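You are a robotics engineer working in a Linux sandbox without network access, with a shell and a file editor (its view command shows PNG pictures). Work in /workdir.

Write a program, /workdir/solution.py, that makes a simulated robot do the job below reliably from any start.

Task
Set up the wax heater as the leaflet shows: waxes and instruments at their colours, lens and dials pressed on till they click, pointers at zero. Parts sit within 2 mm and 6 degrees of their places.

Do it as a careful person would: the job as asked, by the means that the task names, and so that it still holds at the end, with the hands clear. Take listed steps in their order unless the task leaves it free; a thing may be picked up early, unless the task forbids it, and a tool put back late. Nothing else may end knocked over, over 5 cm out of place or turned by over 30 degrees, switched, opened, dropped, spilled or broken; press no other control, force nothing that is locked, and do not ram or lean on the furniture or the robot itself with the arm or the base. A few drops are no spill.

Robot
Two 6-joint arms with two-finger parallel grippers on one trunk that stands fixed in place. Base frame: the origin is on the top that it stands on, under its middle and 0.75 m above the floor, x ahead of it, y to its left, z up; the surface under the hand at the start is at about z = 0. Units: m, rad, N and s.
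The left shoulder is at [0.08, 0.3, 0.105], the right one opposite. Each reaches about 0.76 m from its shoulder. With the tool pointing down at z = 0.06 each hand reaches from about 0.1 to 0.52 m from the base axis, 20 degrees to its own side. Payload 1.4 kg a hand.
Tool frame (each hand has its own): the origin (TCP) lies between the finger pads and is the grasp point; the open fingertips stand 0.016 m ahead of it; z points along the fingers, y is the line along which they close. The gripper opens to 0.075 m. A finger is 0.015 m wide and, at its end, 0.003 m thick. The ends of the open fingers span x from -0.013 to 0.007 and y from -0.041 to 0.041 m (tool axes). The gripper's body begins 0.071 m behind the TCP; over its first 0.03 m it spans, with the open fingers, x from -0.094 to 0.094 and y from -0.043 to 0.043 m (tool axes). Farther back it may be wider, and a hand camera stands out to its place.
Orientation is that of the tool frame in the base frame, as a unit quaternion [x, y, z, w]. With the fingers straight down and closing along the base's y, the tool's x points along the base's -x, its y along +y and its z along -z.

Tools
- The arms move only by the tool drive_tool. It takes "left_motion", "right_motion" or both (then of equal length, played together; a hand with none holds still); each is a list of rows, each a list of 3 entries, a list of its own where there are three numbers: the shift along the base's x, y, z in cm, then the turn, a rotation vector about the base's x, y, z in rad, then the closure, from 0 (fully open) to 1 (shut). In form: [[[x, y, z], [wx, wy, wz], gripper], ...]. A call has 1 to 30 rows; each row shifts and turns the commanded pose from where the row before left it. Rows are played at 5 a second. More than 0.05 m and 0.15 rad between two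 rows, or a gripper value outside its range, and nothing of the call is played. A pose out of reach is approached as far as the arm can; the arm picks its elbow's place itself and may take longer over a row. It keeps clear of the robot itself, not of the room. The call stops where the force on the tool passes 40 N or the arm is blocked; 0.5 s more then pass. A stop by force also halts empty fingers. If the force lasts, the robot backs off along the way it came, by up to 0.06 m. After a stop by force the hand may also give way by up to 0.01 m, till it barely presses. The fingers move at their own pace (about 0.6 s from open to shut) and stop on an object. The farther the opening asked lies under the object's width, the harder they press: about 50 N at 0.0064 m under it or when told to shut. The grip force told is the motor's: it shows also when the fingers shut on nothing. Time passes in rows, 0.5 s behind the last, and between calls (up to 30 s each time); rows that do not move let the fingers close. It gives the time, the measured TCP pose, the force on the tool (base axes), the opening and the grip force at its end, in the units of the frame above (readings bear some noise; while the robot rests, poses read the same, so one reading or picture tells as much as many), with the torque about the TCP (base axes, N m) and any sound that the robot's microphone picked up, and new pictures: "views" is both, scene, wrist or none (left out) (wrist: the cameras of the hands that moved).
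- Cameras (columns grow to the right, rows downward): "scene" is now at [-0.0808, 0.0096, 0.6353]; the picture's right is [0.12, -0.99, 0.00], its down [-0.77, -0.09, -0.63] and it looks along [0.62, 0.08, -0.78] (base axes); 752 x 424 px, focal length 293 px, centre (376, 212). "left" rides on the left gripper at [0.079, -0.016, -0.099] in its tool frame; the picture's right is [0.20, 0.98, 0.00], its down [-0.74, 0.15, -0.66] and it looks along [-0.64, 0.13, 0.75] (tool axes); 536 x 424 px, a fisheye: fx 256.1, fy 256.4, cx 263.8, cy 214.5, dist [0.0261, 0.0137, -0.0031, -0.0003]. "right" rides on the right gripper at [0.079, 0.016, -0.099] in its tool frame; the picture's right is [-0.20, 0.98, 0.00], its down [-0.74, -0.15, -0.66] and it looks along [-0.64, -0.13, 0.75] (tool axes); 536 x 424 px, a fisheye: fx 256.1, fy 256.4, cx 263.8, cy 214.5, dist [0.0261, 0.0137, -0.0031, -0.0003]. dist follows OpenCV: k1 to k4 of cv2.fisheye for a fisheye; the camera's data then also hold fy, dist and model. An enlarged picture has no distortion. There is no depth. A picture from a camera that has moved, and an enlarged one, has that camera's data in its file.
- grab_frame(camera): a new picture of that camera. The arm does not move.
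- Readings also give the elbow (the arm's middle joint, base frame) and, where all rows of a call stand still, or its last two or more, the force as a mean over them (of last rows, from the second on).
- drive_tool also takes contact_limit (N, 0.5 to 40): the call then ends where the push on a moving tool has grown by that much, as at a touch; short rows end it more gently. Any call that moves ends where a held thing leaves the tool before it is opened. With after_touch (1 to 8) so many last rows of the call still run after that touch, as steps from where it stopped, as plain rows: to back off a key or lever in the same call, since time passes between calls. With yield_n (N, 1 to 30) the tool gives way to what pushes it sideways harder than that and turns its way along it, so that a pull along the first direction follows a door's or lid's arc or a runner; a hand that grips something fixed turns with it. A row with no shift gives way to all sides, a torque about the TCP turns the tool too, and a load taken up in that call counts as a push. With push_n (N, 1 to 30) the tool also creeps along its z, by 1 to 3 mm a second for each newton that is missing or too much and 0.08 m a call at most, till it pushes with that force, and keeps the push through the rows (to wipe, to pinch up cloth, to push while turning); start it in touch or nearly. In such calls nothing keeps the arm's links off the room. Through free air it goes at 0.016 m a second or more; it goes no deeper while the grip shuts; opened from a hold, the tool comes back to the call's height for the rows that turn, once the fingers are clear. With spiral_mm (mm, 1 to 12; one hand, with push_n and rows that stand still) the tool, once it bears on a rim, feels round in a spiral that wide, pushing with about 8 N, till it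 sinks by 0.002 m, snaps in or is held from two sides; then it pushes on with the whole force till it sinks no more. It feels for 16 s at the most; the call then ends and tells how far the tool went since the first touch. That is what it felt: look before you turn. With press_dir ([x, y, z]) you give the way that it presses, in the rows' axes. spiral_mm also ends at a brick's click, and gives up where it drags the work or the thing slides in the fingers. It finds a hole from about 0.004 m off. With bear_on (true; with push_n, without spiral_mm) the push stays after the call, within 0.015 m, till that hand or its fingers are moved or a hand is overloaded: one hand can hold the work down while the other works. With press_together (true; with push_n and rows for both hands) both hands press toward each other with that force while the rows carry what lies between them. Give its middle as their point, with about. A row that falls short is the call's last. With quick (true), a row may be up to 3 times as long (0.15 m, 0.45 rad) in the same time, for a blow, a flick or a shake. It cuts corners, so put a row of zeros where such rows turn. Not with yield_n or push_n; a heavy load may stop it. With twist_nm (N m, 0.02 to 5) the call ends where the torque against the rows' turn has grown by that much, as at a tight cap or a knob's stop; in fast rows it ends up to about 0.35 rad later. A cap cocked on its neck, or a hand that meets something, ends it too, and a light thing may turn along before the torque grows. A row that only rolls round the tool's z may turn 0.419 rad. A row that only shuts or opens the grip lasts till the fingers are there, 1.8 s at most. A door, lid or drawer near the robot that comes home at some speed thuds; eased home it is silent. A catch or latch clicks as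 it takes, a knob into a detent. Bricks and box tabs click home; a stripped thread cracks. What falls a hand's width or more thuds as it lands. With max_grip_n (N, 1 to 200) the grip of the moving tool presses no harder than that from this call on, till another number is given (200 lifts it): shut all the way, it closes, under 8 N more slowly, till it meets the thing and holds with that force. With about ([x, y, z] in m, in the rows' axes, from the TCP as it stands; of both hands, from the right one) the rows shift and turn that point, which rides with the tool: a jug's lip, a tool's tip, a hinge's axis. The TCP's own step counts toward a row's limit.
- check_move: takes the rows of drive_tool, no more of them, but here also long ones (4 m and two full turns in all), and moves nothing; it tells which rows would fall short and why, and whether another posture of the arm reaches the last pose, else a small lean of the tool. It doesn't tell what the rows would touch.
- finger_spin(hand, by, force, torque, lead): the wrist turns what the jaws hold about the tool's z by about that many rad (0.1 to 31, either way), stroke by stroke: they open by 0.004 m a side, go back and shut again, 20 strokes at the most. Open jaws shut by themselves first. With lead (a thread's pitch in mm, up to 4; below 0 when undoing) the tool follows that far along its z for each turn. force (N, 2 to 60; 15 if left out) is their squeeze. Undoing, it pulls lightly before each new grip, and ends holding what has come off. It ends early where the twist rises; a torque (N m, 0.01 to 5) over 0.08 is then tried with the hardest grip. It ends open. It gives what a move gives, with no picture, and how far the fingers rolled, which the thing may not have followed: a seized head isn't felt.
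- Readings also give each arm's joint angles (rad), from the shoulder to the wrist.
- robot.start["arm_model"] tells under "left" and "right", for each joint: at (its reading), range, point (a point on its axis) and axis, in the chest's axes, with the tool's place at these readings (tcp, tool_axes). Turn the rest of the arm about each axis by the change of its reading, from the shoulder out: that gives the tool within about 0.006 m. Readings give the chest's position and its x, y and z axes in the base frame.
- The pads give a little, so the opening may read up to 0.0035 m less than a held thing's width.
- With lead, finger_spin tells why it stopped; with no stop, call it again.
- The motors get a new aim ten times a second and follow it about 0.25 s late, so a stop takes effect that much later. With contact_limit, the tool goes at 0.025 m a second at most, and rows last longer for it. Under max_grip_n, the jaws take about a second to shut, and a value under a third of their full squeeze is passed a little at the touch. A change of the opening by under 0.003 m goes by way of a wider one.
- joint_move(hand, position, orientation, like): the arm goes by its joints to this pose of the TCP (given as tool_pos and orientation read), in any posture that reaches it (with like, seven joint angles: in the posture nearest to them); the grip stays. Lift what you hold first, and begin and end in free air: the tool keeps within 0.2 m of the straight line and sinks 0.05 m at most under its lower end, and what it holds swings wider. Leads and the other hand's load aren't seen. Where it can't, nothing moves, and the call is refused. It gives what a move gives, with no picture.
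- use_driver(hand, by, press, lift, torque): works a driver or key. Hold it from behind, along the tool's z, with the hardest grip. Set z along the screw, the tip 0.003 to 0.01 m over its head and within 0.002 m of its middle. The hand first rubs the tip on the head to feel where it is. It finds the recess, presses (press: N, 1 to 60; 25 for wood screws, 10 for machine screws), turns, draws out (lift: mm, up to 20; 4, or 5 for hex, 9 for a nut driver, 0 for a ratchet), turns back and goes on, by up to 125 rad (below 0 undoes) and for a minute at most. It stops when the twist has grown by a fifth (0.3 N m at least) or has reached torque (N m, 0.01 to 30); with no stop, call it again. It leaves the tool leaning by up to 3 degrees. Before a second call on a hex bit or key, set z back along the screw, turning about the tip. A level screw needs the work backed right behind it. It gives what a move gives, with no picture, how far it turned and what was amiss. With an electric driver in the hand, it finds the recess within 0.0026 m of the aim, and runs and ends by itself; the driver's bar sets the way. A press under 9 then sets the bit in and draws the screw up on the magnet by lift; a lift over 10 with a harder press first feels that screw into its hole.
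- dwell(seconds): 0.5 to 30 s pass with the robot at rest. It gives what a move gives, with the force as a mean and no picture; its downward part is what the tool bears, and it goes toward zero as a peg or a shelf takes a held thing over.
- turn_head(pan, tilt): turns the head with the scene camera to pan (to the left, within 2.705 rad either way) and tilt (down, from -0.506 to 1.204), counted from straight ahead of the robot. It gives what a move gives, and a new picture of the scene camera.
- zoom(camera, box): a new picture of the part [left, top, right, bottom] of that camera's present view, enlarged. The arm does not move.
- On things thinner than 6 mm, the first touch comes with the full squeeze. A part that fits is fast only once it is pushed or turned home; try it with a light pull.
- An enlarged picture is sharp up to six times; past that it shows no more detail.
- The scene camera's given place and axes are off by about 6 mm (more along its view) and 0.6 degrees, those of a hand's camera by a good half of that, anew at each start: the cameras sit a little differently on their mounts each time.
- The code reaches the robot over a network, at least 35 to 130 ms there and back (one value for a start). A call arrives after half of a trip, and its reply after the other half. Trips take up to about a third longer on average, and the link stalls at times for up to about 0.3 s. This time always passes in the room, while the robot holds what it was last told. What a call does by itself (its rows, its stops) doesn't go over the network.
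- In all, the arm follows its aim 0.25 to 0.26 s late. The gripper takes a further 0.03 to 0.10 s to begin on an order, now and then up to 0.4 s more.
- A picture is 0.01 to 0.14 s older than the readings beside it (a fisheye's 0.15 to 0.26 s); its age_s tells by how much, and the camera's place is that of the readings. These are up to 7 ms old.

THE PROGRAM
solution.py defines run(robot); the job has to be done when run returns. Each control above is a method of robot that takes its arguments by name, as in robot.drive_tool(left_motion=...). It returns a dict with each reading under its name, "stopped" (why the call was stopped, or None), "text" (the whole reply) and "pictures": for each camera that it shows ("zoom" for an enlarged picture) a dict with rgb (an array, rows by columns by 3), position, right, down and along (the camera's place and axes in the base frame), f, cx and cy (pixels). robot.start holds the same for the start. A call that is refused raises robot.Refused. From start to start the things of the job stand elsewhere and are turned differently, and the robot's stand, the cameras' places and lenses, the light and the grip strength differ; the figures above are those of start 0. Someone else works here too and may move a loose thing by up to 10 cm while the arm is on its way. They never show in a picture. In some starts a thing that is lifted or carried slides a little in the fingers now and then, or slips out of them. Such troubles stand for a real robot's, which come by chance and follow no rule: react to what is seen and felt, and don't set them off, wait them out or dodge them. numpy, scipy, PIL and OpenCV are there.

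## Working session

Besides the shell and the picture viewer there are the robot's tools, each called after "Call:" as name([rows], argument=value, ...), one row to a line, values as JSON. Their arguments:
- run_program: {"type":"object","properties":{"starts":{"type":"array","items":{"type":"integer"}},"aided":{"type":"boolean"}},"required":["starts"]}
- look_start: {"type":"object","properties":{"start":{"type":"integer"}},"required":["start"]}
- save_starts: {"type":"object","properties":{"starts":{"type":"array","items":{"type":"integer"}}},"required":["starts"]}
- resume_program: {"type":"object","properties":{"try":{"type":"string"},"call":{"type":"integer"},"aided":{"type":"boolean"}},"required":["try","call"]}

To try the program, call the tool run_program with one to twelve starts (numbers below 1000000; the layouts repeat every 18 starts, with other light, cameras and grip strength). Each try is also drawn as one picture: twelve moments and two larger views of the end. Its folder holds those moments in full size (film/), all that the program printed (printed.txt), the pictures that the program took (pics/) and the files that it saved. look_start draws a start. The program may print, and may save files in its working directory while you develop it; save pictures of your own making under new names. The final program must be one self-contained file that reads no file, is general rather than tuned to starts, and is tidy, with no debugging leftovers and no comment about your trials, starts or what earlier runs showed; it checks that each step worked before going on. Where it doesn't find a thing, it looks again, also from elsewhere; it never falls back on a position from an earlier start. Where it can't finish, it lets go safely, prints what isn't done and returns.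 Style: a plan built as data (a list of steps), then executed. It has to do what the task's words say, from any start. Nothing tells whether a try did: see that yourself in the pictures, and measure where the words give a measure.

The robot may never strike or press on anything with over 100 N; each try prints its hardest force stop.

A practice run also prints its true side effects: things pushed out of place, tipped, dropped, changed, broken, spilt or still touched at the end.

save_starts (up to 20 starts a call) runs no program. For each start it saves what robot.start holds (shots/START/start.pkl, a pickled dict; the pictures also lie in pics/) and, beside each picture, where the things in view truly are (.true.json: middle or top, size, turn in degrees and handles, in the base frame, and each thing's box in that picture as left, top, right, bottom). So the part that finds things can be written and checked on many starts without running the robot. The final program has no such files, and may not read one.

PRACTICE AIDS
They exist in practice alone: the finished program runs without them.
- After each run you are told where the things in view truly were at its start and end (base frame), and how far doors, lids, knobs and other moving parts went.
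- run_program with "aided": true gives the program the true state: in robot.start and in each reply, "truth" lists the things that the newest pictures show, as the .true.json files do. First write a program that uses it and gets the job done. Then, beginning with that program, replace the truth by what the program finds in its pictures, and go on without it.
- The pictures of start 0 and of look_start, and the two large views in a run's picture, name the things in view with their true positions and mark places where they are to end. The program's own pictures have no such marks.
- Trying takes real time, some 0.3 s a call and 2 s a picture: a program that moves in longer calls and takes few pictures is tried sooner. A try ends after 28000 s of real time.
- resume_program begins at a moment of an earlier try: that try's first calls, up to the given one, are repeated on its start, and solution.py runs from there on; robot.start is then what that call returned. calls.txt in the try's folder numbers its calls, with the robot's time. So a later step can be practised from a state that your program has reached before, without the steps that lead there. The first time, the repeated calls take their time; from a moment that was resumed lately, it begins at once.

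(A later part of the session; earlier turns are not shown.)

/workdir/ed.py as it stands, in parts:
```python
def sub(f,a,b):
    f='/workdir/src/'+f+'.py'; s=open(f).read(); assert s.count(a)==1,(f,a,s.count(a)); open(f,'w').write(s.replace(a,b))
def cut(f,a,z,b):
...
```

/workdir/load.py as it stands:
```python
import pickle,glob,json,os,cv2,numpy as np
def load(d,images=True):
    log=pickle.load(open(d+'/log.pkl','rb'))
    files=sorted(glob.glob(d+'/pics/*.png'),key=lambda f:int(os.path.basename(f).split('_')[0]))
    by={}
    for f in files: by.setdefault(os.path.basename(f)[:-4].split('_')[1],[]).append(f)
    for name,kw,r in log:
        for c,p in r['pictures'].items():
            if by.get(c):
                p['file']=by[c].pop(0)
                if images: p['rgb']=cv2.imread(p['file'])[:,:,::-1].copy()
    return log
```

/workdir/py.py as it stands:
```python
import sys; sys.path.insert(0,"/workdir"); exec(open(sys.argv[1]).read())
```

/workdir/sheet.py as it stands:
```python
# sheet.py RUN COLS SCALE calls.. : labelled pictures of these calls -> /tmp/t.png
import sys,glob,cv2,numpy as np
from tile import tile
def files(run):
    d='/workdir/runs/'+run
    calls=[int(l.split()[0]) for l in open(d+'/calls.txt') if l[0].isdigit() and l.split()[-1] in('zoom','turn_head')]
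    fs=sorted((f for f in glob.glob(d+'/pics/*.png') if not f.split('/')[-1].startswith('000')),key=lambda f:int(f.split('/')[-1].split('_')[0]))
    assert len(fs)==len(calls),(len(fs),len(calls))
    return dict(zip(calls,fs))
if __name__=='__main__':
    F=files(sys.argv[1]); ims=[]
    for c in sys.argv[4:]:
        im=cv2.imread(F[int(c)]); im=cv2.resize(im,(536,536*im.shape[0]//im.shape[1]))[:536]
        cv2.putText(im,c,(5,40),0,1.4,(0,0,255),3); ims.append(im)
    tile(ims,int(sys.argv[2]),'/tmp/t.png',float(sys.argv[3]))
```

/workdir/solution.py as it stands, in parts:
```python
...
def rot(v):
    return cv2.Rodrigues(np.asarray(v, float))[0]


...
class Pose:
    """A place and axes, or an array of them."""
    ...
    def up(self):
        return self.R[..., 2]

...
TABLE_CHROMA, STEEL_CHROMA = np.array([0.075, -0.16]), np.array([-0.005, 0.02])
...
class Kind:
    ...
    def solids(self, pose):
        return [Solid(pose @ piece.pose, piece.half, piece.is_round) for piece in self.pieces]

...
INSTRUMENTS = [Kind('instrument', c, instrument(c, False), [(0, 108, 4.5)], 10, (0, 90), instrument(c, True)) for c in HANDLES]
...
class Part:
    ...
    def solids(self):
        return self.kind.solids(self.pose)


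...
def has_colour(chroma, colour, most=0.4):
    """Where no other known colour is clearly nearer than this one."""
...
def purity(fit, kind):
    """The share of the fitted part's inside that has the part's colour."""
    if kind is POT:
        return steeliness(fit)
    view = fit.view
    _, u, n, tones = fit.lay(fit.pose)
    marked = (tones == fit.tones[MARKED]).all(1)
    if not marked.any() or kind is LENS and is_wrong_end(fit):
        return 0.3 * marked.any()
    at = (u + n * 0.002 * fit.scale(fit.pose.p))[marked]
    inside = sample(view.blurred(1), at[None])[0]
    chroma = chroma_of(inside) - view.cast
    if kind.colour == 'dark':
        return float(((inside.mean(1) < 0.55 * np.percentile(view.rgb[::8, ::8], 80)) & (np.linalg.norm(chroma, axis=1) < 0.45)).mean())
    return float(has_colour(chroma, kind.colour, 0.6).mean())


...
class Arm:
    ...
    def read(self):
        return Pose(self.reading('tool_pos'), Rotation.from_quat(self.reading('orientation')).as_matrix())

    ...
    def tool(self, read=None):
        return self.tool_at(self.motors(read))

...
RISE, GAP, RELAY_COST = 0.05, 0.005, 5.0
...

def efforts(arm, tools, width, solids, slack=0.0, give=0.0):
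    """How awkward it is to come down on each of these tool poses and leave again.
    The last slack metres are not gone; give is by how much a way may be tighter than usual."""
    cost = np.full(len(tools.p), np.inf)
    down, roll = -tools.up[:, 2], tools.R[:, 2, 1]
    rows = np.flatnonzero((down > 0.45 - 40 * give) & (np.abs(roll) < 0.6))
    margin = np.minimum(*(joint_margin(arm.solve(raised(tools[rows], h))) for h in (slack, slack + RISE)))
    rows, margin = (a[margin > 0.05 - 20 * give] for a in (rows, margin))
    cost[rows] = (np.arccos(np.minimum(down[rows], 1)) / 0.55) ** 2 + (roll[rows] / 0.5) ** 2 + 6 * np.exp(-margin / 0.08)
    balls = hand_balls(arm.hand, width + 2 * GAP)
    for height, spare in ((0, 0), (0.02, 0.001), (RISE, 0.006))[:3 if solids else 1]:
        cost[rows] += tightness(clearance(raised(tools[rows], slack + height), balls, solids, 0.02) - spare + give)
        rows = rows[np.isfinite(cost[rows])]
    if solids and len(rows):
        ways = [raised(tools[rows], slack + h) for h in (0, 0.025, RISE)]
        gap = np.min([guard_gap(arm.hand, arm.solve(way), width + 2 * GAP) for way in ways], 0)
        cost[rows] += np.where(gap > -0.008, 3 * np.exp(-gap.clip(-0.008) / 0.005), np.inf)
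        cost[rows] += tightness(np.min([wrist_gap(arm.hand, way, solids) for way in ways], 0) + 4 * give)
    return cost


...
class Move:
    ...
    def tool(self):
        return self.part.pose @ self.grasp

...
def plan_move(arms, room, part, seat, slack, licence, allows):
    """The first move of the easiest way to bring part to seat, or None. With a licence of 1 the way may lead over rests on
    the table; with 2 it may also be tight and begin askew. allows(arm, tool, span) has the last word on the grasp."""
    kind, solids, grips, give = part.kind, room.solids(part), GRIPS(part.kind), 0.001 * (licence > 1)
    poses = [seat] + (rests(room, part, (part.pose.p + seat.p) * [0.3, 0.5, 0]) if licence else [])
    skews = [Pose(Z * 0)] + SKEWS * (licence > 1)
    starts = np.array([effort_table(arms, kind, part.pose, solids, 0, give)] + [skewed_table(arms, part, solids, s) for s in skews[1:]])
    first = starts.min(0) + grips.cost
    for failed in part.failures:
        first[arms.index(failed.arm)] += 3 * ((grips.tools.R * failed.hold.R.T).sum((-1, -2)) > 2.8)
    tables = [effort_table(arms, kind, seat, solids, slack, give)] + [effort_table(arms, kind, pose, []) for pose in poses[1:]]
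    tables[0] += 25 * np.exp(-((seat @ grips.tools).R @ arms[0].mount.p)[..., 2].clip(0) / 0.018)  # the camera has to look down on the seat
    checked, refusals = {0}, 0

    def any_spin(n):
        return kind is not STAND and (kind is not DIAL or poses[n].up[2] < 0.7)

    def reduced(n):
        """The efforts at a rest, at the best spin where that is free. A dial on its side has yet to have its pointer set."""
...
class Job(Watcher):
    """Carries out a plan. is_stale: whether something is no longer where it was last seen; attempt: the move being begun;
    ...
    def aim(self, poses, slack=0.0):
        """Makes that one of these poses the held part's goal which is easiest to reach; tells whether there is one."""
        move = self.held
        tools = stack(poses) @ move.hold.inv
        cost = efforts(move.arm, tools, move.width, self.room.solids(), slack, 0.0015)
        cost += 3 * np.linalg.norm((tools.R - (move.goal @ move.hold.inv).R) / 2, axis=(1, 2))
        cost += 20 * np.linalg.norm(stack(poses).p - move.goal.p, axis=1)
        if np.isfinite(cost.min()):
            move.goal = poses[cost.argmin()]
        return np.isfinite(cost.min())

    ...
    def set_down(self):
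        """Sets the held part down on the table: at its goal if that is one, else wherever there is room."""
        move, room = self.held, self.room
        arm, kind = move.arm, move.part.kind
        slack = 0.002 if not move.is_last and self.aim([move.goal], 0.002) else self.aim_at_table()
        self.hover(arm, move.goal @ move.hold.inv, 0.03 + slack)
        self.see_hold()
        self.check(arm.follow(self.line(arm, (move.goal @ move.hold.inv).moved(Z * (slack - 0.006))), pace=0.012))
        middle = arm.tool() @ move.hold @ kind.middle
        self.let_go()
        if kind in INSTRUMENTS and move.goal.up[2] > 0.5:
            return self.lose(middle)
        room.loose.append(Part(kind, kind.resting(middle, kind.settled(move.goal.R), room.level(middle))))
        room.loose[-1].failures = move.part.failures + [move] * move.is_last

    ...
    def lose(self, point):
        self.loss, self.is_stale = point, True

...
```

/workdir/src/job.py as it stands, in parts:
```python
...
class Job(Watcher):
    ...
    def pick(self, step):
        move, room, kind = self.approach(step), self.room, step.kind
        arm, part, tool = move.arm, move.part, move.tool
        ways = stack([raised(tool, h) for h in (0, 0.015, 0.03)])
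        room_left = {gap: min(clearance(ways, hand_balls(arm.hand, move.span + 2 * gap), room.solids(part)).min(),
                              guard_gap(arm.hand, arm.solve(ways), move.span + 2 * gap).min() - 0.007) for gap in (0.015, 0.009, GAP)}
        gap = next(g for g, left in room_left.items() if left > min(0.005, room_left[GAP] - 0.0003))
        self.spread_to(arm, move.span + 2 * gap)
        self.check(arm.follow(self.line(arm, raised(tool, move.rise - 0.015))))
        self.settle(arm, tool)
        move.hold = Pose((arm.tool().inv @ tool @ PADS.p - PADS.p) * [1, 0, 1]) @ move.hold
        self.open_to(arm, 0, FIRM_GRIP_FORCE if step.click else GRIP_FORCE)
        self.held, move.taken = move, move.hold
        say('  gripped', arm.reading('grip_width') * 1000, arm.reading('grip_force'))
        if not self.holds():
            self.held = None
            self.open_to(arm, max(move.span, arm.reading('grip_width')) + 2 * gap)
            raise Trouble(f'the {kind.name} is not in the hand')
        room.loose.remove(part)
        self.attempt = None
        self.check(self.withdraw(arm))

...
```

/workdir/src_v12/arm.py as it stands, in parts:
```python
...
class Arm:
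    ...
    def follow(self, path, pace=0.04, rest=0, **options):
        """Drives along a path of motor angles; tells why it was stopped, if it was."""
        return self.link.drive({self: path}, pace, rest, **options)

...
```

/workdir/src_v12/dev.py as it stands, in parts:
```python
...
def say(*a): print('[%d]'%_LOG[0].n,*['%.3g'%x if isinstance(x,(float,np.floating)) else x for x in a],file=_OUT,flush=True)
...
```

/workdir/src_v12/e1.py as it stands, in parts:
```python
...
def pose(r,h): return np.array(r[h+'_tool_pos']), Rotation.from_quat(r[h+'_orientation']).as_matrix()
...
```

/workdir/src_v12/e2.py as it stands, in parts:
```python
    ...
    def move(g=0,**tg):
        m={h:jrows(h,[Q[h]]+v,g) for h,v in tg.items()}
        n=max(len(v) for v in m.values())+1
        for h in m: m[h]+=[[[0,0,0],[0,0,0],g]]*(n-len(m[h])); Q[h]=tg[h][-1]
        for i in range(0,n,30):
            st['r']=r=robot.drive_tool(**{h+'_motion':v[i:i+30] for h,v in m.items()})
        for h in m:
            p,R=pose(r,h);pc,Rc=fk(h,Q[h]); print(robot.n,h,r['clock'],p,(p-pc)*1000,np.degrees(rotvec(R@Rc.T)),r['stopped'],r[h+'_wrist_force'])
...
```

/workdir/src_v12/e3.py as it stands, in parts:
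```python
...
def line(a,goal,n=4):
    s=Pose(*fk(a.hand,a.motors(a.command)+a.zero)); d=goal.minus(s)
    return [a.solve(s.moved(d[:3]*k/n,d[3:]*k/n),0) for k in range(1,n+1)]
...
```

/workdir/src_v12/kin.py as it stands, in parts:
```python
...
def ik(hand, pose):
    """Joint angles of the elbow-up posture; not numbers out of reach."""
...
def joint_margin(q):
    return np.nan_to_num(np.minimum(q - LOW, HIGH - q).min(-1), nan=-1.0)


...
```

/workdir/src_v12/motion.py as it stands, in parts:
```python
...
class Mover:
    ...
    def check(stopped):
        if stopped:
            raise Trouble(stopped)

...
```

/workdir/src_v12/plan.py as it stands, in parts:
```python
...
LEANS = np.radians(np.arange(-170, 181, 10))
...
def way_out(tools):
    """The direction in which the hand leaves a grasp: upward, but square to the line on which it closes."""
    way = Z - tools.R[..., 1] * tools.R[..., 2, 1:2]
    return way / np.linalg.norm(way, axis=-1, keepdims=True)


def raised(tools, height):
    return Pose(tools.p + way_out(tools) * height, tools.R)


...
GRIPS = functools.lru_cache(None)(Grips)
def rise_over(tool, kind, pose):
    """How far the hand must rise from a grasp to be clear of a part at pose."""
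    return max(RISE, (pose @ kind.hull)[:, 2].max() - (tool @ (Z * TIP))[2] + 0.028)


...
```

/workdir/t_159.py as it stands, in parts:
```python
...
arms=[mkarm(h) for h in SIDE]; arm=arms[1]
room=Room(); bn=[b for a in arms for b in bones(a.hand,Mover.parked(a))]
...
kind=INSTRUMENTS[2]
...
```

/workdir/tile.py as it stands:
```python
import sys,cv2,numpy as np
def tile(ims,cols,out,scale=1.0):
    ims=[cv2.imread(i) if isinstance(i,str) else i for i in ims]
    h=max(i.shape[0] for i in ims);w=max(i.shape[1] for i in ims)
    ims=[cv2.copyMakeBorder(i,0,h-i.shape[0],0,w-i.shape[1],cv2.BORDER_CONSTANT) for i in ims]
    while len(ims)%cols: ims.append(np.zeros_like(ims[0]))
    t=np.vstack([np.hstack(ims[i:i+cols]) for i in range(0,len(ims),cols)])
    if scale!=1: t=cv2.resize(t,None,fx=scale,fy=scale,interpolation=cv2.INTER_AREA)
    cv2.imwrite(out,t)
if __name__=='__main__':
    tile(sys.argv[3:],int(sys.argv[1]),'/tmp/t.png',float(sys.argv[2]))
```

View /tmp/t.png

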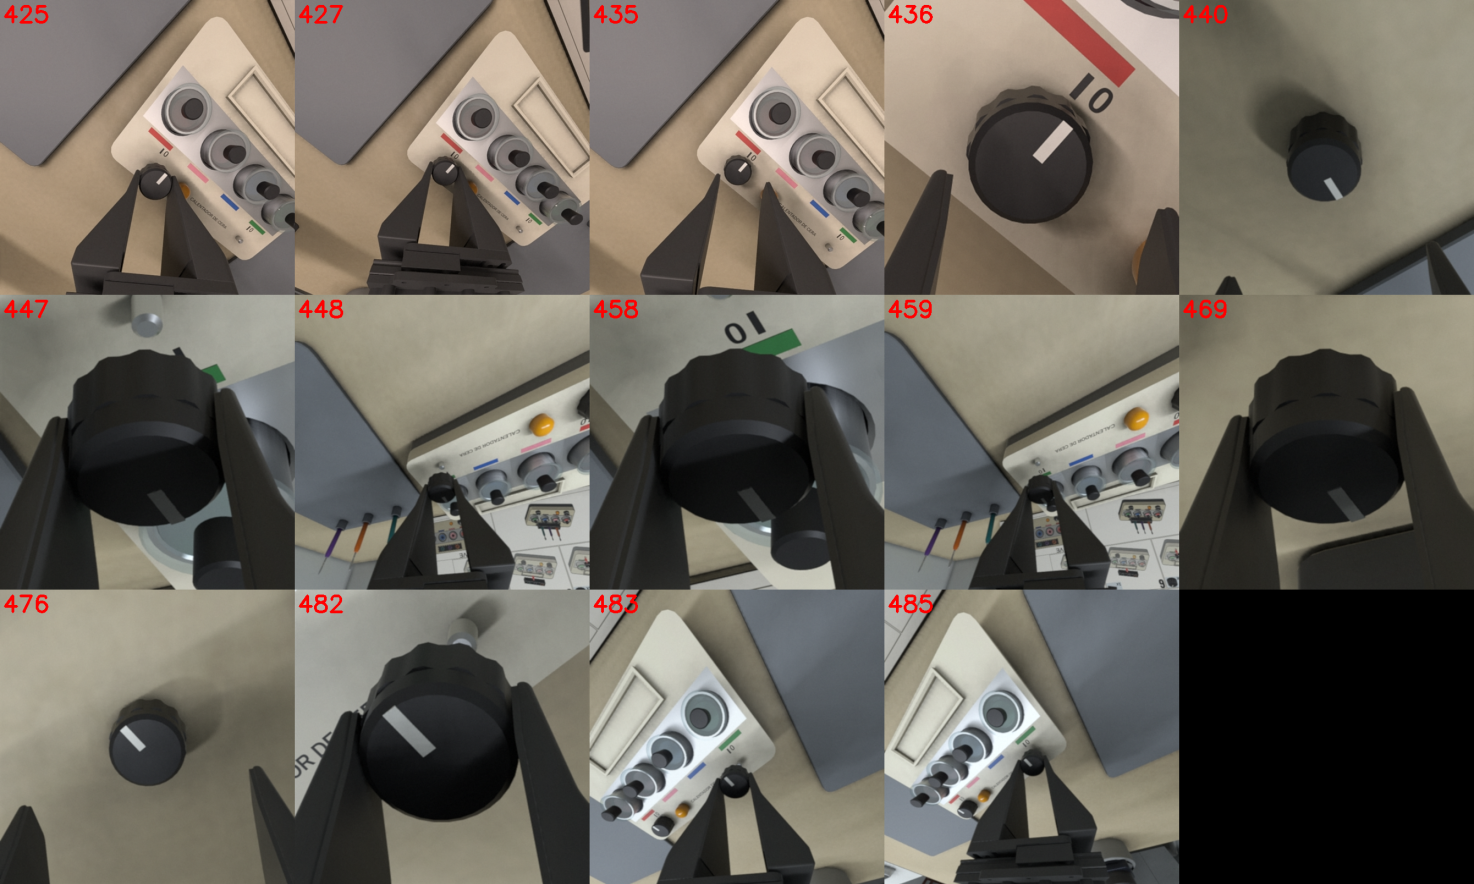

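```bash
cd /workdir && cat ed.py; cat > /tmp/e.py <<'E'
import re
def sub(f,a,b):
    p='/workdir/src/'+f+'.py'; s=open(p).read(); assert s.count(a)==1,(f,a,s.count(a)); open(p,'w').write(s.replace(a,b))
sub('survey',"""    return float(has_colour(chroma, kind.colour, 0.6).mean())
""","""    like = has_colour(chroma, kind.colour, 0.6)
    if kind in INSTRUMENTS:  # seen from above, a standing handle mirrors the table, which thins its colour
        like |= has_colour(TABLE_CHROMA + 2.5 * (chroma - TABLE_CHROMA), kind.colour)
    return float(like.mean())
""")
sub('job',"""        if kind in INSTRUMENTS and move.goal.up[2] > 0.5:
            return self.lose(middle)
""","")
sub('job',"""        cost = efforts(move.arm, tools, move.width, self.room.solids(), slack, 0.0015)
""","""        cost = efforts(move.arm, tools, move.width, self.room.solids(), slack, 0.0015)
        if np.isinf(cost.min()):
            cost = efforts(move.arm, tools, move.width, self.room.solids(), slack, 0.0015, 0.8 * RISE)
""")
sub('plan',"""def efforts(arm, tools, width, solids, slack=0.0, give=0.0):
    \"\"\"How awkward it is to come down on each of these tool poses and leave again.
""","""def efforts(arm, tools, width, solids, slack=0.0, give=0.0, rise=RISE):
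    \"\"\"How awkward it is to come down on each of these tool poses from that rise and leave again.
""")
sub('plan',"for h in (slack, slack + RISE)))","for h in (slack, slack + rise)))")
sub('plan',"(0.02, 0.001), (RISE, 0.006))","(0.02, 0.001), (rise, 0.006))")
sub('plan',"for h in (0, 0.025, RISE)]","for h in (0, 0.025, rise)]")
sub('plan',"""        first[arms.index(failed.arm)] += 3 * ((grips.tools.R * failed.hold.R.T).sum((-1, -2)) > 2.8)
""","""        is_same_lean = grips.tools.R[..., 2, :] @ failed.grasp.R[2] > 0.996
        first[arms.index(failed.arm)] += 3 * ((grips.tools.R * failed.hold.R.T).sum((-1, -2)) > 2.8) + 2 * is_same_lean * (failed.tries > 0)
""")
E
python3 /tmp/e.py && cat > src/faults4.py <<'E'

# ---- development only: stand and instruments; each instrument's first try is called off, and the purple one is let go leaning
_full_plan = make_plan
def make_plan():
    return _full_plan()[-4:]
_put, _aim_at_table, _tried = Job.put, Job.aim_at_table, set()
def put(self, step):
    if step.kind in INSTRUMENTS and step.kind not in _tried:
        _tried.add(step.kind); say('FAULT: called off'); return False
    return _put(self, step)
def aim_at_table(self):
    slack = _aim_at_table(self)
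    if self.held.part.kind is INSTRUMENTS[1] and 'lean' not in _tried:
        _tried.add('lean'); say('FAULT: leaning')
        g = self.held.goal; tool = g @ self.held.hold.inv
        self.held.goal = Pose(g.p, rot(tool.R[:, 1] * 0.17) @ g.R)
    return slack
Job.put, Job.aim_at_table = put, aim_at_table
E
sed -i 's/^CAP = .*/CAP = 520/' src/dev.py; sh mk.sh plan motion sight job faults4 && python3 -c "import ast;ast.parse(open('solution.py').read())" && python3 py.py t_159c.py 2>&1 | cut -c1-70
```

```text
def sub(f,a,b):
    f='/workdir/src/'+f+'.py'; s=open(f).read(); assert s.count(a)==1,(f,a,s.count(a)); open(f,'w').write(s.replace(a,b))
def cut(f,a,z,b):
    "replace from a up to (not including) z; z=None: to the end"
    f='/workdir/src/'+f+'.py'; s=open(f).read(); assert s.count(a)==1,(f,a,s.count(a)); i=s.index(a); j=len(s) if z is None else s.index(z,i+1); open(f,'w').write(s[:i]+b+s[j:])
True [0.3991 0.0671 0.    ] -83.33309360942422
leaflet [0.58   0.0373 0.1399]
head ('score 0.88 raw 0.87 pur 0.91 seen 1.00', array([-0.3825, -0.091
head, holder ('score 0.96 raw 0.96 pur 0.99 seen 1.00', array([-0.7541
602 [ 0.068  -0.0452] [array([0.2121, 0.0614, 0.016 ])]
   True ('score 0.89 raw 0.88 pur 0.99 seen 1.00', array([-0.4639, -0.
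   False ('score 0.28 raw 0.37 pur 0.47 seen 1.00', array([-0.1123, -0
647 [ 0.0638 -0.0346] [array([0.2121, 0.1094, 0.016 ]), array([0.2141,
   True ('score 0.73 raw 0.76 pur 0.67 seen 1.00', array([-0.2606, -0.
   False ('score 0.56 raw 0.56 pur 0.71 seen 1.00', array([-0.313, -0.
621 [-0.0419  0.0277] [array([0.2201, 0.0614, 0.016 ])]
   True ('score 0.49 raw 0.65 pur 0.93 seen 0.50', array([-0.3674, -0.
   False ('score 0.30 raw 0.56 pur 0.91 seen 0.59', array([-0.397 , -0
1418 [-0.0429  0.0253] [array([0.1781, 0.0614, 0.016 ]), array([0.1861
   True ('score 0.80 raw 0.80 pur 0.97 seen 1.00', array([-0.4753, -0.
   False ('score 0.40 raw 0.33 pur 0.79 seen 1.00', array([-0.4065, -0
```

Call:
run_program(starts=[159,152,145], aided=true)

```text
start 159: the program ran to its end; ended at 1191 s after 520 calls; force stops 0; side effects: none; picture: runs/037_start159/film.png
truly, at the start (base frame, m): wax heater middle [0.399, 0.067, 0.028], turned -83.0 degrees; steel wax pot middle [0.506, 0.376, 0.023], turned -59.0 degrees; red wax plug middle [0.334, 0.5, 0.013], turned -2.0 degrees; clear pot lid middle [0.279, 0.553, 0.012], turned -70.0 degrees; steel wax pot middle [0.268, 0.421, 0.027], turned -37.0 degrees; pink wax plug middle [0.455, 0.277, 0.021], turned 42.0 degrees; clear pot lid middle [0.43, 0.46, 0.02], turned 25.0 degrees; steel wax pot middle [0.144, 0.222, 0.019], turned -79.0 degrees; blue wax plug middle [0.448, 0.226, 0.021], turned 47.0 degrees; clear pot lid middle [0.185, 0.295, 0.012], turned 90.0 degrees; steel wax pot middle [0.199, 0.391, 0.019], turned -127.0 degrees; green wax plug middle [0.326, 0.405, 0.021], turned 145.0 degrees; clear pot lid middle [0.242, 0.005, 0.012], turned -92.0 degrees; instrument stand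 middle [0.216, -0.3, 0.021], turned -36.0 degrees; orange waxing instrument middle [0.455, -0.21, 0.062], turned -90.0 degrees; purple waxing instrument middle [0.455, -0.28, 0.062], turned -90.0 degrees
truly, at the end (base frame, m): wax heater middle [0.399, 0.067, 0.028], turned -83.0 degrees; steel wax pot middle [0.506, 0.376, 0.023], turned -59.0 degrees; red wax plug middle [0.334, 0.5, 0.013], turned -2.0 degrees; clear pot lid middle [0.279, 0.553, 0.012], turned -70.0 degrees; steel wax pot middle [0.268, 0.421, 0.027], turned -37.0 degrees; pink wax plug middle [0.455, 0.277, 0.021], turned 42.0 degrees; clear pot lid middle [0.43, 0.46, 0.02], turned 25.0 degrees; steel wax pot middle [0.144, 0.222, 0.019], turned -79.0 degrees; blue wax plug middle [0.448, 0.226, 0.021], turned 47.0 degrees; clear pot lid middle [0.185, 0.295, 0.012], turned 90.0 degrees; steel wax pot middle [0.199, 0.391, 0.019], turned -127.0 degrees; green wax plug middle [0.326, 0.405, 0.021], turned 145.0 degrees; clear pot lid middle [0.242, 0.005, 0.012], turned -92.0 degrees; instrument stand middle [0.452, 0.074, 0.061], turned -83.0 degrees; orange waxing instrument middle [0.447, 0.11, 0.106], turned -9.0 degrees; purple waxing instrument middle [0.401, 0.047, 0.064], turned 122.0 degrees
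Setback: stopped in row 11 (right hand): the held thing left the tool; the commanded pose is now the measured one
Setback: the stand is not in the hand
Setback: the stand is not in the hand
Setback: the stand is not in the hand
Setback: the hand is held up
Setback: the hand is held up
Stopped: call cap

start 152: the program ran to its end; ended at 385 s after 220 calls; force stops 0; side effects: none; picture: runs/037_start152/film.png
truly, at the start (base frame, m): wax heater middle [0.334, -0.219, 0.028], turned 5.0 degrees; steel wax pot middle [0.247, 0.215, 0.019], turned -1.0 degrees; red wax plug middle [0.54, 0.027, 0.013], turned -17.0 degrees; clear pot lid middle [0.111, -0.057, 0.012], turned 93.0 degrees; steel wax pot middle [0.22, -0.067, 0.024], turned 104.0 degrees; pink wax plug middle [0.362, 0.015, 0.021], turned 93.0 degrees; clear pot lid middle [0.296, -0.065, 0.02], turned -176.0 degrees; steel wax pot middle [0.578, 0.213, 0.019], turned -43.0 degrees; blue wax plug middle [0.451, -0.342, 0.013], turned 163.0 degrees; clear pot lid middle [0.176, 0.069, 0.012], turned 72.0 degrees; steel wax pot middle [0.283, 0.023, 0.027], turned 145.0 degrees; green wax plug middle [0.114, 0.044, 0.013], turned -96.0 degrees; clear pot lid middle [0.344, 0.116, 0.02], turned 137.0 degrees; instrument stand middle [0.392, -0.407, 0.023], turned 84.0 degrees; orange waxing instrument middle [0.455, -0.51, 0.062], turned -90.0 degrees; purple waxing instrument middle [0.455, -0.58, 0.062], turned -90.0 degrees
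truly, at the end (base frame, m): wax heater middle [0.334, -0.219, 0.028], turned 5.0 degrees; steel wax pot middle [0.247, 0.215, 0.019], turned -1.0 degrees; red wax plug middle [0.54, 0.027, 0.013], turned -17.0 degrees; clear pot lid middle [0.111, -0.057, 0.012], turned 93.0 degrees; steel wax pot middle [0.22, -0.067, 0.024], turned 104.0 degrees; pink wax plug middle [0.362, 0.015, 0.021], turned 93.0 degrees; clear pot lid middle [0.296, -0.065, 0.02], turned -176.0 degrees; steel wax pot middle [0.578, 0.213, 0.019], turned -43.0 degrees; blue wax plug middle [0.451, -0.342, 0.013], turned 163.0 degrees; clear pot lid middle [0.176, 0.069, 0.012], turned 72.0 degrees; steel wax pot middle [0.283, 0.023, 0.027], turned 145.0 degrees; green wax plug middle [0.114, 0.044, 0.013], turned -96.0 degrees; clear pot lid middle [0.344, 0.116, 0.02], turned 137.0 degrees; instrument stand middle [0.33, -0.167, 0.061], turned 5.0 degrees; orange waxing instrument middle [0.294, -0.169, 0.106], turned 35.0 degrees; purple waxing instrument middle [0.33, -0.167, 0.106], turned 131.0 degrees
Setback: out of reach
Setback: out of reach
Setback: out of reach
Setback: out of reach
Setback: out of reach
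Setback: out of reach
Setback: out of reach
Setback: out of reach
Setback: out of reach
Setback: out of reach
The wax heater is set up.

start 145: the program ran to its end; ended at 483 s after 284 calls; force stops 0; side effects: none; picture: runs/037_start145/film.png
truly, at the start (base frame, m): wax heater middle [0.371, -0.14, 0.028], turned -91.0 degrees; steel wax pot middle [0.384, 0.192, 0.027], turned 143.0 degrees; red wax plug middle [0.538, 0.251, 0.013], turned -84.0 degrees; clear pot lid middle [0.357, -0.001, 0.015], turned -10.0 degrees; steel wax pot middle [0.369, 0.09, 0.027], turned -141.0 degrees; pink wax plug middle [0.505, 0.167, 0.013], turned -12.0 degrees; clear pot lid middle [0.306, 0.147, 0.02], turned -95.0 degrees; steel wax pot middle [0.376, 0.308, 0.019], turned -54.0 degrees; blue wax plug middle [0.148, 0.248, 0.013], turned -56.0 degrees; clear pot lid middle [0.472, 0.247, 0.02], turned 44.0 degrees; steel wax pot middle [0.453, 0.082, 0.027], turned -84.0 degrees; green wax plug middle [0.213, -0.047, 0.013], turned -2.0 degrees; clear pot lid middle [0.123, -0.025, 0.012], turned 6.0 degrees; instrument stand middle [0.155, -0.164, 0.015], turned -125.0 degrees; orange waxing instrument middle [0.455, -0.41, 0.062], turned -90.0 degrees; purple waxing instrument middle [0.455, -0.48, 0.062], turned -90.0 degrees
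truly, at the end (base frame, m): wax heater middle [0.371, -0.14, 0.028], turned -91.0 degrees; steel wax pot middle [0.384, 0.192, 0.027], turned 143.0 degrees; red wax plug middle [0.538, 0.251, 0.013], turned -84.0 degrees; clear pot lid middle [0.357, -0.001, 0.015], turned -10.0 degrees; steel wax pot middle [0.369, 0.09, 0.027], turned -141.0 degrees; pink wax plug middle [0.505, 0.167, 0.013], turned -12.0 degrees; clear pot lid middle [0.306, 0.147, 0.02], turned -95.0 degrees; steel wax pot middle [0.376, 0.308, 0.019], turned -54.0 degrees; blue wax plug middle [0.148, 0.248, 0.013], turned -56.0 degrees; clear pot lid middle [0.472, 0.247, 0.02], turned 44.0 degrees; steel wax pot middle [0.453, 0.082, 0.027], turned -84.0 degrees; green wax plug middle [0.213, -0.047, 0.013], turned -2.0 degrees; clear pot lid middle [0.123, -0.025, 0.012], turned 6.0 degrees; instrument stand middle [0.423, -0.141, 0.061], turned -91.0 degrees; orange waxing instrument middle [0.424, -0.105, 0.106], turned -118.0 degrees; purple waxing instrument middle [0.423, -0.141, 0.106], turned 124.0 degrees
Setback: no stand where it was seen
Setback: the hand is held up
Setback: the hand is held up
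The wax heater is set up.
```

```bash
cd /workdir; for s in 159 152 145; do echo == $s; grep -v "settle\|  heater\|  mat\|overlook\|  down\|fingers\|calibrated" runs/037_start$s/out.txt | awk '/STEP orange/{f=1} f' | cut -c1-125 | head -62; done
```

```text
== 159
[283] STEP orange instrument in its ring 763
[283]  move right 10.8 last [ 455.1 -209.9    8. ] 9 [39, 40]
[287]   locate instrument 0.965 [ 7.6 -3.5 -2.1] 1 True
[291]   gripped 8 39.3
[292] FAULT: called off
[294]   hold 0.7 [  0.5  -0.5  -2.8   4.2 -13.6  -3.5] 8
[298] STEP orange instrument in its ring 798
[301]  move left 2.41 last [239.1 121.2   0. ] 9 [20, 20]
[305]   locate instrument 0.959 [-1.4  0.6 -1. ] 1 True
[314]   gripped 8 35.7
[318]   hold 0.687 [-0.8  0.1  0.6  2.5  2.4 -0.9] 8
[332]   seated orange instrument in its ring 0.868 1 0.19 [ 1.9 -1.6 -0. ]
[332] STEP purple instrument in its ring 848
[332]  move right 10.5 last [ 454.4 -279.3    8. ] 9 [40, 40]
[336]   locate instrument 0.915 [ 5.9 -2.8 -1.6] 1 True
[341]   gripped 8 36.3
[342] FAULT: called off
[342] FAULT: leaning
[344]   hold 0.688 [-0.4 -0.3 -2.4 -1.4  9.4  1.2] 8
[348] STEP purple instrument in its ring 883
[350]  move left 5.75 last [245.3 126.7   0. ] 9 [30, 29]
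[354]   locate instrument 0.87 [ 14.5  16.6 -51.9] -0.00197 True
[354]  move left 18.5 last [290.1 187.3   4.5] 9 [40, 50]
[356]   locate instrument 0.873 [-2.8 -2.  -1. ] 0.00837 True
[360]   gripped 7.8 32.7
[364]   hold 0.434 [ -0.5   0.4  -1.2  -5.2 -12.7  -6.2] 7.8
[369] TROUBLE the hand is held up
[370] STEP purple instrument in its ring 931
[372]   hold 0.275 [ 1.8 -0.8  4.3  7.4 17.7  8.7] 7.6
[381]   hold 0.26 [ 20.    1.9  12.6  -0.2 437.3  -0.1] 8
[392]   hold 0.279 [ 2.4 -1.   4.9  9.3 22.6 10.9] 8
[401]   hold 0.255 [ 23.    1.7   9.9  -4.2 455.6  -3.2] 8
[412]   hold 0.201 [ 2.5 -1.5  1.7  9.7 58.1 10.9] 8
[423]   hold 0.217 [ 2.  -1.7  2.4 11.9 51.1 13.4] 8
[434]   hold 0.302 [ 2.9 -1.   4.9  8.  12.6  9.4] 8
[444]   hold 0.196 [-0.3 -1.4  0.9  5.4 26.2  6.3] 8
[448] STEP purple instrument in its ring 1.04e+03
[449]  move left 5.78 last [324.8 285.5   8. ] 9 [29, 29]
[453]   locate instrument 0.85 [ 17.3  13.9 -52.3] -0.00412 True
[453]  move left 30.1 last [296.2 267.8  12.5] 62 [23, 60]
[457]   locate instrument 0.843 [-2.  -0.3 -1.3] 0.00593 True
[461]   gripped 8 38.6
[464]   hold 0.398 [ 33.3  -3.1  27.9   1.1 587.3   1. ] 8
[469] TROUBLE the hand is held up
[470] STEP purple instrument in its ring 1.09e+03
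[472]   hold 0.343 [ -2.5   2.1  -2.8 -11.1 -51.5 -20.3] 8
[483]   hold 0.418 [ 30.7  -3.9  27.5   5.  588.3   4.7] 8
[486]   hold 0.478 [ 3.6 -3.6  6.6 -8.5  6.6 -4.1] 8
[500]   seated purple instrument in its ring 0.328 1 2.05 [ 1.1 -1.1 -0. ]
[500]   askew 0.948 [  7.5  -3.    1.2 325.6  43.5 -14.1]
[504]   seated purple instrument in its ring 0.0195 1 1.91 [ 1.9 -5.1  0. ]
[504]   askew 0.434 [  17.6  -24.9  -15.5 -222.6 -187.6   -4.6]
[507]   seated purple instrument in its ring 0.104 0.768 3.63 [ 6.6 -0.1 -0. ]
[507]   askew 0.366 [  -1.     1.8   -7.8  143.6 -132.4   -2.2]
[507] STEP purple instrument in its ring 1.15e+03
[507]  move left 6.04 last [450.6  65.8  53.1] 9 [27, 30]
[510]   locate instrument 0.779 [-13.3 -10.  -41.4] 0.212 False
[510]  move right 29 relay [370.1  35.8  51.3] 9 [25, 10]
[514]   locate instrument 0.628 [-13.1  -2.2  21.6] 0.999 True
[514]  move left 5.77 last [392.8  42.   46. ] 9 [30, 30]
[517]   locate instrument 0.559 [ 58.4  12.7 -47.3] 0.000827 True
[517]  move right 33.2 relay [400.7  41.5  50.5] 9 [30, 19]
== 152
[75] STEP orange instrument in its ring 129
[75]  move right 1.6 last [ 455.4 -510.     8. ] 9 [20, 19]
[78]   locate instrument 0.947 [ 1.1 -1.3 -0.2] 1 True
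[81]   gripped 8.2 39.2
[82] FAULT: called off
[84]   hold 0.659 [ -1.6  -0.4  -0.9   5.9 -21.4  -2.1] 8.2
[88] STEP orange instrument in its ring 153
[88]  move right 1.52 last [ 360.5 -460.4    8. ] 9 [10, 10]
[91]   locate instrument 0.946 [-1.7  0.4 -0.7] 1 True
[94]   gripped 8.2 21.7
[97]   hold 0.7 [-0.5 -0.  -1.1  3.6 -8.9 -0.6] 8.2
[109]   seated orange instrument in its ring 0.788 1 0.509 [ 0.4 -2.9  0. ]
[109] STEP purple instrument in its ring 185
[109]  move right 2.06 last [ 455.3 -580.     8. ] 9 [20, 19]
[112]   locate instrument 0.901 [ 0.  -2.4  0. ] 1 True
[112] TROUBLE out of reach
[113] STEP purple instrument in its ring 193
[113]  move right 2.39 last [ 455.4 -581.7    8. ] 9 [20, 19]
[115]   locate instrument 0.876 [ 1.  -1.2 -1. ] 1 True
[115] TROUBLE out of reach
[116] STEP purple instrument in its ring 197
[116]  move right 3.21 last [ 456.1 -582.1    8. ] 9 [20, 19]
[118]   locate instrument 0.943 [0.4 2.5 0.5] 1 True
[118] TROUBLE out of reach
[119] STEP purple instrument in its ring 204
[119]  move right 5.1 last [ 456.8 -579.7    8. ] 9 [20, 19]
[121]   locate instrument 0.894 [-0.6 -0.4 -0. ] 1 True
[121] TROUBLE out of reach
[122] STEP purple instrument in its ring 208
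[122]  move right 5.37 last [ 456.2 -580.1    8. ] 9 [20, 19]
[124]   locate instrument 0.89 [-0.5 -2.9 -0.6] 1 True
[124] TROUBLE out of reach
[125] STEP purple instrument in its ring 214
[125]  move right 6.15 last [ 455.5 -582.5    8. ] 9 [20, 19]
[127]   locate instrument 0.945 [1.4 3.5 0.3] 1 True
[127] TROUBLE out of reach
[128] STEP purple instrument in its ring 221
[128]  move right 8.1 last [ 457.2 -579.1    8. ] 9 [20, 19]
[130]   locate instrument 0.904 [-0.9 -1.5 -0.1] 1 True
[130] TROUBLE out of reach
[131] STEP purple instrument in its ring 225
[131]  move right 8.39 last [ 456.2 -580.5    8. ] 9 [20, 19]
[133]   locate instrument 0.885 [ 0.3 -2.  -0.5] 1 True
[133] TROUBLE out of reach
[134] STEP purple instrument in its ring 231
[134]  move right 8.95 last [ 456.3 -582.2    8. ] 9 [30, 29]
[136]   locate instrument 0.96 [2.  4.3 0.2] 1 True
[136] TROUBLE out of reach
[137] STEP purple instrument in its ring 239
[137]  move right 8.98 last [ 458.4 -577.8    8. ] 9 [20, 19]
[139]   locate instrument 0.938 [-1.5 -1.5  0.4] 1 True
[139] TROUBLE out of reach
[140] STEP purple instrument in its ring 245
[140]  move right 9.63 last [ 457.2 -579.4    8. ] 9 [30, 29]
[142]   locate instrument 0.561 [-2.1 -1.1  1. ] 1 True
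[148]   gripped 8.2 37.1
[149] FAULT: called off
[149] FAULT: leaning
[151]   hold 0.624 [ 0.9 -0.5 -0.4 -0.2 -2.8 -0.1] 8.2
[155] STEP purple instrument in its ring 277
[155]  move right 1.62 last [ 355.9 -468.9    8. ] 9 [10, 10]
[158]   locate instrument 0.944 [-19.8 -39.8 -50.2] -0.00118 True
== 145
[98] STEP orange instrument in its ring 190
[98]  move right 1.66 last [ 455.3 -410.1    8. ] 9 [20, 19]
[101]   locate instrument 0.949 [ 3.3 -2.9 -0.6] 1 True
[106]   gripped 8 20.8
[107] FAULT: called off
[110]   hold 0.687 [ 0.7 -0.1 -0.5 -6.4 11.8  2.4] 8
[114] STEP orange instrument in its ring 221
[115]  move right 3.71 last [ 200.1 -179.7    0. ] 9 [20, 19]
[119]   locate instrument 0.951 [-0.1  0.6 -0.7] 1 True
[126]   gripped 8 36.4
[130]   hold 0.669 [-0.2 -0.  -0.2 -2.   1.2  0.7] 8
[141]   seated orange instrument in its ring 0.857 1 1.09 [ 1.4 -0.3 -0. ]
[141] STEP purple instrument in its ring 256
[141]  move right 3.49 last [ 455.6 -480.5    8. ] 9 [19, 19]
[144]   locate instrument 0.889 [ 2.2 -1.2  0.3] 1 True
[147]   gripped 8 38.1
[148] FAULT: called off
[148] FAULT: leaning
[150]   hold 0.598 [ 0.4 -0.4  0.3 -0.4 -5.3  0.1] 8
[154] STEP purple instrument in its ring 282
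[155]  move right 4.63 last [ 197.9 -172.     0. ] 9 [30, 29]
[159]   locate instrument 0.473 [  3.2  -7.6 -51.8] -0.0026 True
[162]   locate instrument 0.878 [ -2.8   8.9 -52.4] 0.00157 True
[162]  move right 17 last [ 178.3 -111.4    4.5] 9 [40, 50]
[165]   locate instrument 0.839 [ 0.9 -4.1 -0.2] 0.00776 True
[168]   gripped 8 40.6
[173]   hold 0.507 [ 0.5  0.3  0.7 -1.8  8.4 -2.2] 8
[178] TROUBLE the hand is held up
[178] STEP purple instrument in its ring 324
[180]   hold 0.514 [ -0.9   0.2   0.1  -0.8 -14.3  -1. ] 8
[185] TROUBLE the hand is held up
[185] STEP purple instrument in its ring 335
[188]   hold 0.521 [ 0.6  0.2  0.6 -0.7  6.9 -0.9] 8
[192] STEP purple instrument in its ring 345
[192]  move right 4.63 last [ 207.4 -150.3    0. ] 9 [30, 30]
[196]   locate instrument 0.919 [ 29.7  53.2 -51.3] -0.000157 True
[200]  move right 20.6 last [264.4 -52.    4.5] 9 [30, 60]
[204]   locate instrument 0.876 [ 1.2 -0.5 -1.3] 0.00024 True
[210]   gripped 8 20.8
[214]   hold 0.397 [-0.7  0.5  0.  -2.7 12.  -4.6] 8
[224]   hold 0.382 [-0.9  0.5 -0.2 -2.2  9.7 -3.8] 8
[236]   seated purple instrument in its ring 0.61 0.215 2.77 [ 2.9  1.  -0. ]
[236] STEP teal instrument in its ring 410
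[236]  move right 3.58 last [ 455.3 -340.3    8. ] 9 [19, 19]
[239]   locate instrument 0.924 [ 1.1 -1.1 -0.3] 1 True
[242]   gripped 8 37.8
[243] FAULT: called off
[245]   hold 0.738 [ 1.2  0.1 -1.1  0.  -5.9 -0. ] 8
[249] STEP teal instrument in its ring 437
[250]  move right 4.8 last [ 199.7 -180.9    0. ] 9 [30, 30]
[254]   locate instrument 0.908 [ 1.2  1.  -1.1] 1 True
[261]   gripped 8 36.8
[265]   hold 0.753 [-0.   0.1 -0.2 -5.7 17.5  3.4] 8
[277]   seated teal instrument in its ring 0.795 1 0.749 [ 2.7  4.8 -0. ]
[277] STEP None 474
[280]   seated stand in its frame 0.771 0.524 0.721 [ 3.1  1.9 -0.6]
[281]   seated orange instrument in its ring 0.816 1 0.719 [0.3 1.8 0. ]
[282]   seated purple instrument in its ring 0.651 1 0.741 [ 1.8  4.7 -0. ]
[283]   seated teal instrument in its ring 0.632 1 0.645 [-1.8  0.7  0. ]
[284] cpu 103 MB 352
```

```bash
cd /workdir && cat > t_159e.py <<'E'
from lib import *
kind=INSTRUMENTS[1]; g=GRIPS(kind); pose=Pose((0.4554,-0.5817,0.008)); l=int(np.argmin(abs(LEANS-np.radians(20))))
for h in range(3):
    T=pose@g.tools[h,l]; s=np.argmax(joint_margin(ik('right',raised(T,0.05)))); t=T[s]; r=rise_over(t,kind,pose)
    print(h,'rise %.3f'%r,[(round(x,3),round(float(joint_margin(ik('right',raised(t,x)))),2)) for x in (0.05,0.6*r,0.8*r,r-0.015,r)])
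E
python3 py.py t_159e.py; cat runs/035_start147/printed.txt | uniq -c; awk '$1>=45 && $1<=260' runs/035_start147/calls.txt | awk '{printf "%s", ($NF=="zoom"?" "$1"z":($NF=="turn_head"?" "$1"H":($NF=="check_move"?"c":".")))} END{print ""}'; awk '$1>=111 && $1<=113' runs/037_start152/calls.txt; python3 - <<'E'
import pickle
log=pickle.load(open('/workdir/runs/037_start152/log.pkl','rb'))
for n in (108,109,110,111,112,113): print(n,log[n][0],log[n][2].get('right_tool_pos'))
E
```

```text
0 rise 0.101 [(0.05, 0.36), (np.float64(0.061), 0.29), (np.float64(0.081), 0.12), (np.float64(0.086), 0.07), (np.float64(0.101), -0.2)]
1 rise 0.093 [(0.05, 0.31), (np.float64(0.056), 0.27), (np.float64(0.075), 0.11), (np.float64(0.078), 0.07), (np.float64(0.093), -0.2)]
2 rise 0.083 [(0.05, 0.24), (np.float64(0.05), 0.24), (np.float64(0.067), 0.09), (np.float64(0.068), 0.07), (np.float64(0.083), -0.2)]
      1 Setback: stopped in row 12 (left hand): the held thing left the tool; the commanded pose is now the measured one
      1 Setback: the pot is not in the hand
      8 Setback: the hand is held up
      1 Setback: out of reach
      1 The wax heater is set up.
 45z 46z 47z 48z 49z 50zc. 53zc.c. 58z.cc.. 64z.c.....c. 74z 75z. 77z......... 87z 88z.. 91z....c.. 99z 100z. 102z...... 109z 110zc.. 114z..... 120z 121z.. 124z....... 132z 133z. 135z......... 145z 146zcc.. 151z.c......c... 164H 165z 166z 167z 168z 169z 170zc. 173z.ccccccccccccccccccccccccc.c.ccc. 207zc.......c. 218z......c.. 228z. 230z........ 239z 240z.. 243z....... 251z 252z... 256z....
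111 191.2 s drive_tool
112 191.2 s zoom
113 193.1 s drive_tool
108 zoom None
109 zoom None
110 drive_tool [0.4543, -0.575, 0.1407]
111 drive_tool [0.4544, -0.5752, 0.1409]
112 zoom None
113 drive_tool [0.4487, -0.5714, 0.1939]
```

```bash
cd /workdir && PYTHONPATH=. python3 - <<'E'
from ed import *
sub('job',"""        self.check(arm.follow(self.line(arm, raised(tool, move.rise - 0.015))))
""","""        height = min(move.rise, (arm.tool().p - tool.p) @ way_out(tool))
        self.check(arm.follow(self.line(arm, raised(tool, height - 0.015))))
""")
E
awk '$1>=260' runs/035_start147/calls.txt | awk '{printf "%s", ($NF=="zoom"?" "$1"z":($NF=="turn_head"?" "$1"H":($NF=="check_move"?"c":".")))} END{print ""}'
```

```text
.... 264z....... 272z....... 280z....... 288z....... 296z........ 305z.. 308z....... 316z.. 319z.......... 330z...... 337z....c... 346z..... 352z 353z. 355z.......... 366z 367z 368z... 372z..... 378z 379z. 381z............. 395z 396z 397z.. 400z........ 409z.. 412z..... 418z 419z. 421z......... 431z 432z 433z... 437z....... 445z... 449z...... 456z 457z. 459z........... 471z 472z 473z.... 478z....... 486z... 490z..... 496z 497z. 499z..... 505z 506z... 510z..... 516z 517z. 519z........ 528z 529z... 533z....... 541z 542z. 544z...... 551z 552zcc.. 557z.c......c. 568z 569z. 571z........ 580z 581z..cc.. 588z.c.....c.. 599z 600z. 602z........ 611z 612z.. 615z..... 621z 622z. 624z...... 631z 632zccccc. 639zc........c. 651z...... 658z..... 664z 665z. 667z....... 675z 676z.. 679z..... 685z...... 692z..... 698z 699z.. 702z........ 711z 712z.. 715z........ 724z 725z. 727z......... 737z 738z.. 741z...... 748z 749z. 751z...... 758z 759z. 761z 762z. 764z 765z.. 768z..... 774z 775z. 777z......... 787z 788z. 790z 791z 792z 793z 794z 795z 796z 797z 798z 799z 800z 801z.
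```

```bash
cd /workdir && python3 sheet.py 035_start147 4 0.55 251 256 264 272 288 296 305 308 316 319 330 337 && python3 -c "
import sheet,json
F=sheet.files('035_start147')
for c in (256,264,272,280,288,296,305,308,316,319):
    d=json.load(open(F[c][:-3]+'json')); print(c,d['position'],d['along'],d['right'])
"; awk '$1>=264 && $1<=272' runs/035_start147/calls.txt
```

```text
256 [0.3839, 0.3759, 0.1125] [0.9359, 0.0681, -0.3457] [-0.0927, 0.9942, -0.0551]
264 [0.3862, 0.3734, 0.1143] [0.9297, 0.0967, -0.3556] [-0.12, 0.9918, -0.0439]
272 [0.3857, 0.3727, 0.1137] [0.9274, 0.0973, -0.3612] [-0.1208, 0.9917, -0.0428]
280 [0.3862, 0.3716, 0.114] [0.9262, 0.0959, -0.3646] [-0.121, 0.9916, -0.0466]
288 [0.3845, 0.3719, 0.1134] [0.9247, 0.0981, -0.3678] [-0.1251, 0.9909, -0.05]
296 [0.3855, 0.3716, 0.1129] [0.9259, 0.0982, -0.3646] [-0.124, 0.9911, -0.048]
305 [0.506, 0.2595, 0.1131] [0.0916, 0.9365, -0.3387] [-0.9907, 0.1201, 0.0643]
308 [0.3891, 0.3682, 0.1108] [0.9205, 0.1092, -0.3751] [-0.1382, 0.9891, -0.0512]
316 [0.3876, 0.3711, 0.1134] [0.9265, 0.0971, -0.3635] [-0.1247, 0.9908, -0.0533]
319 [0.5077, 0.26, 0.1144] [0.0896, 0.9355, -0.3418] [-0.9915, 0.1162, 0.0583]
264 424.4 s zoom
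265 425.9 s drive_tool
266 428.5 s drive_tool
267 430.7 s drive_tool
268 432.9 s drive_tool
269 435.1 s drive_tool
270 437.3 s drive_tool
271 441.5 s drive_tool
272 441.6 s zoom
```

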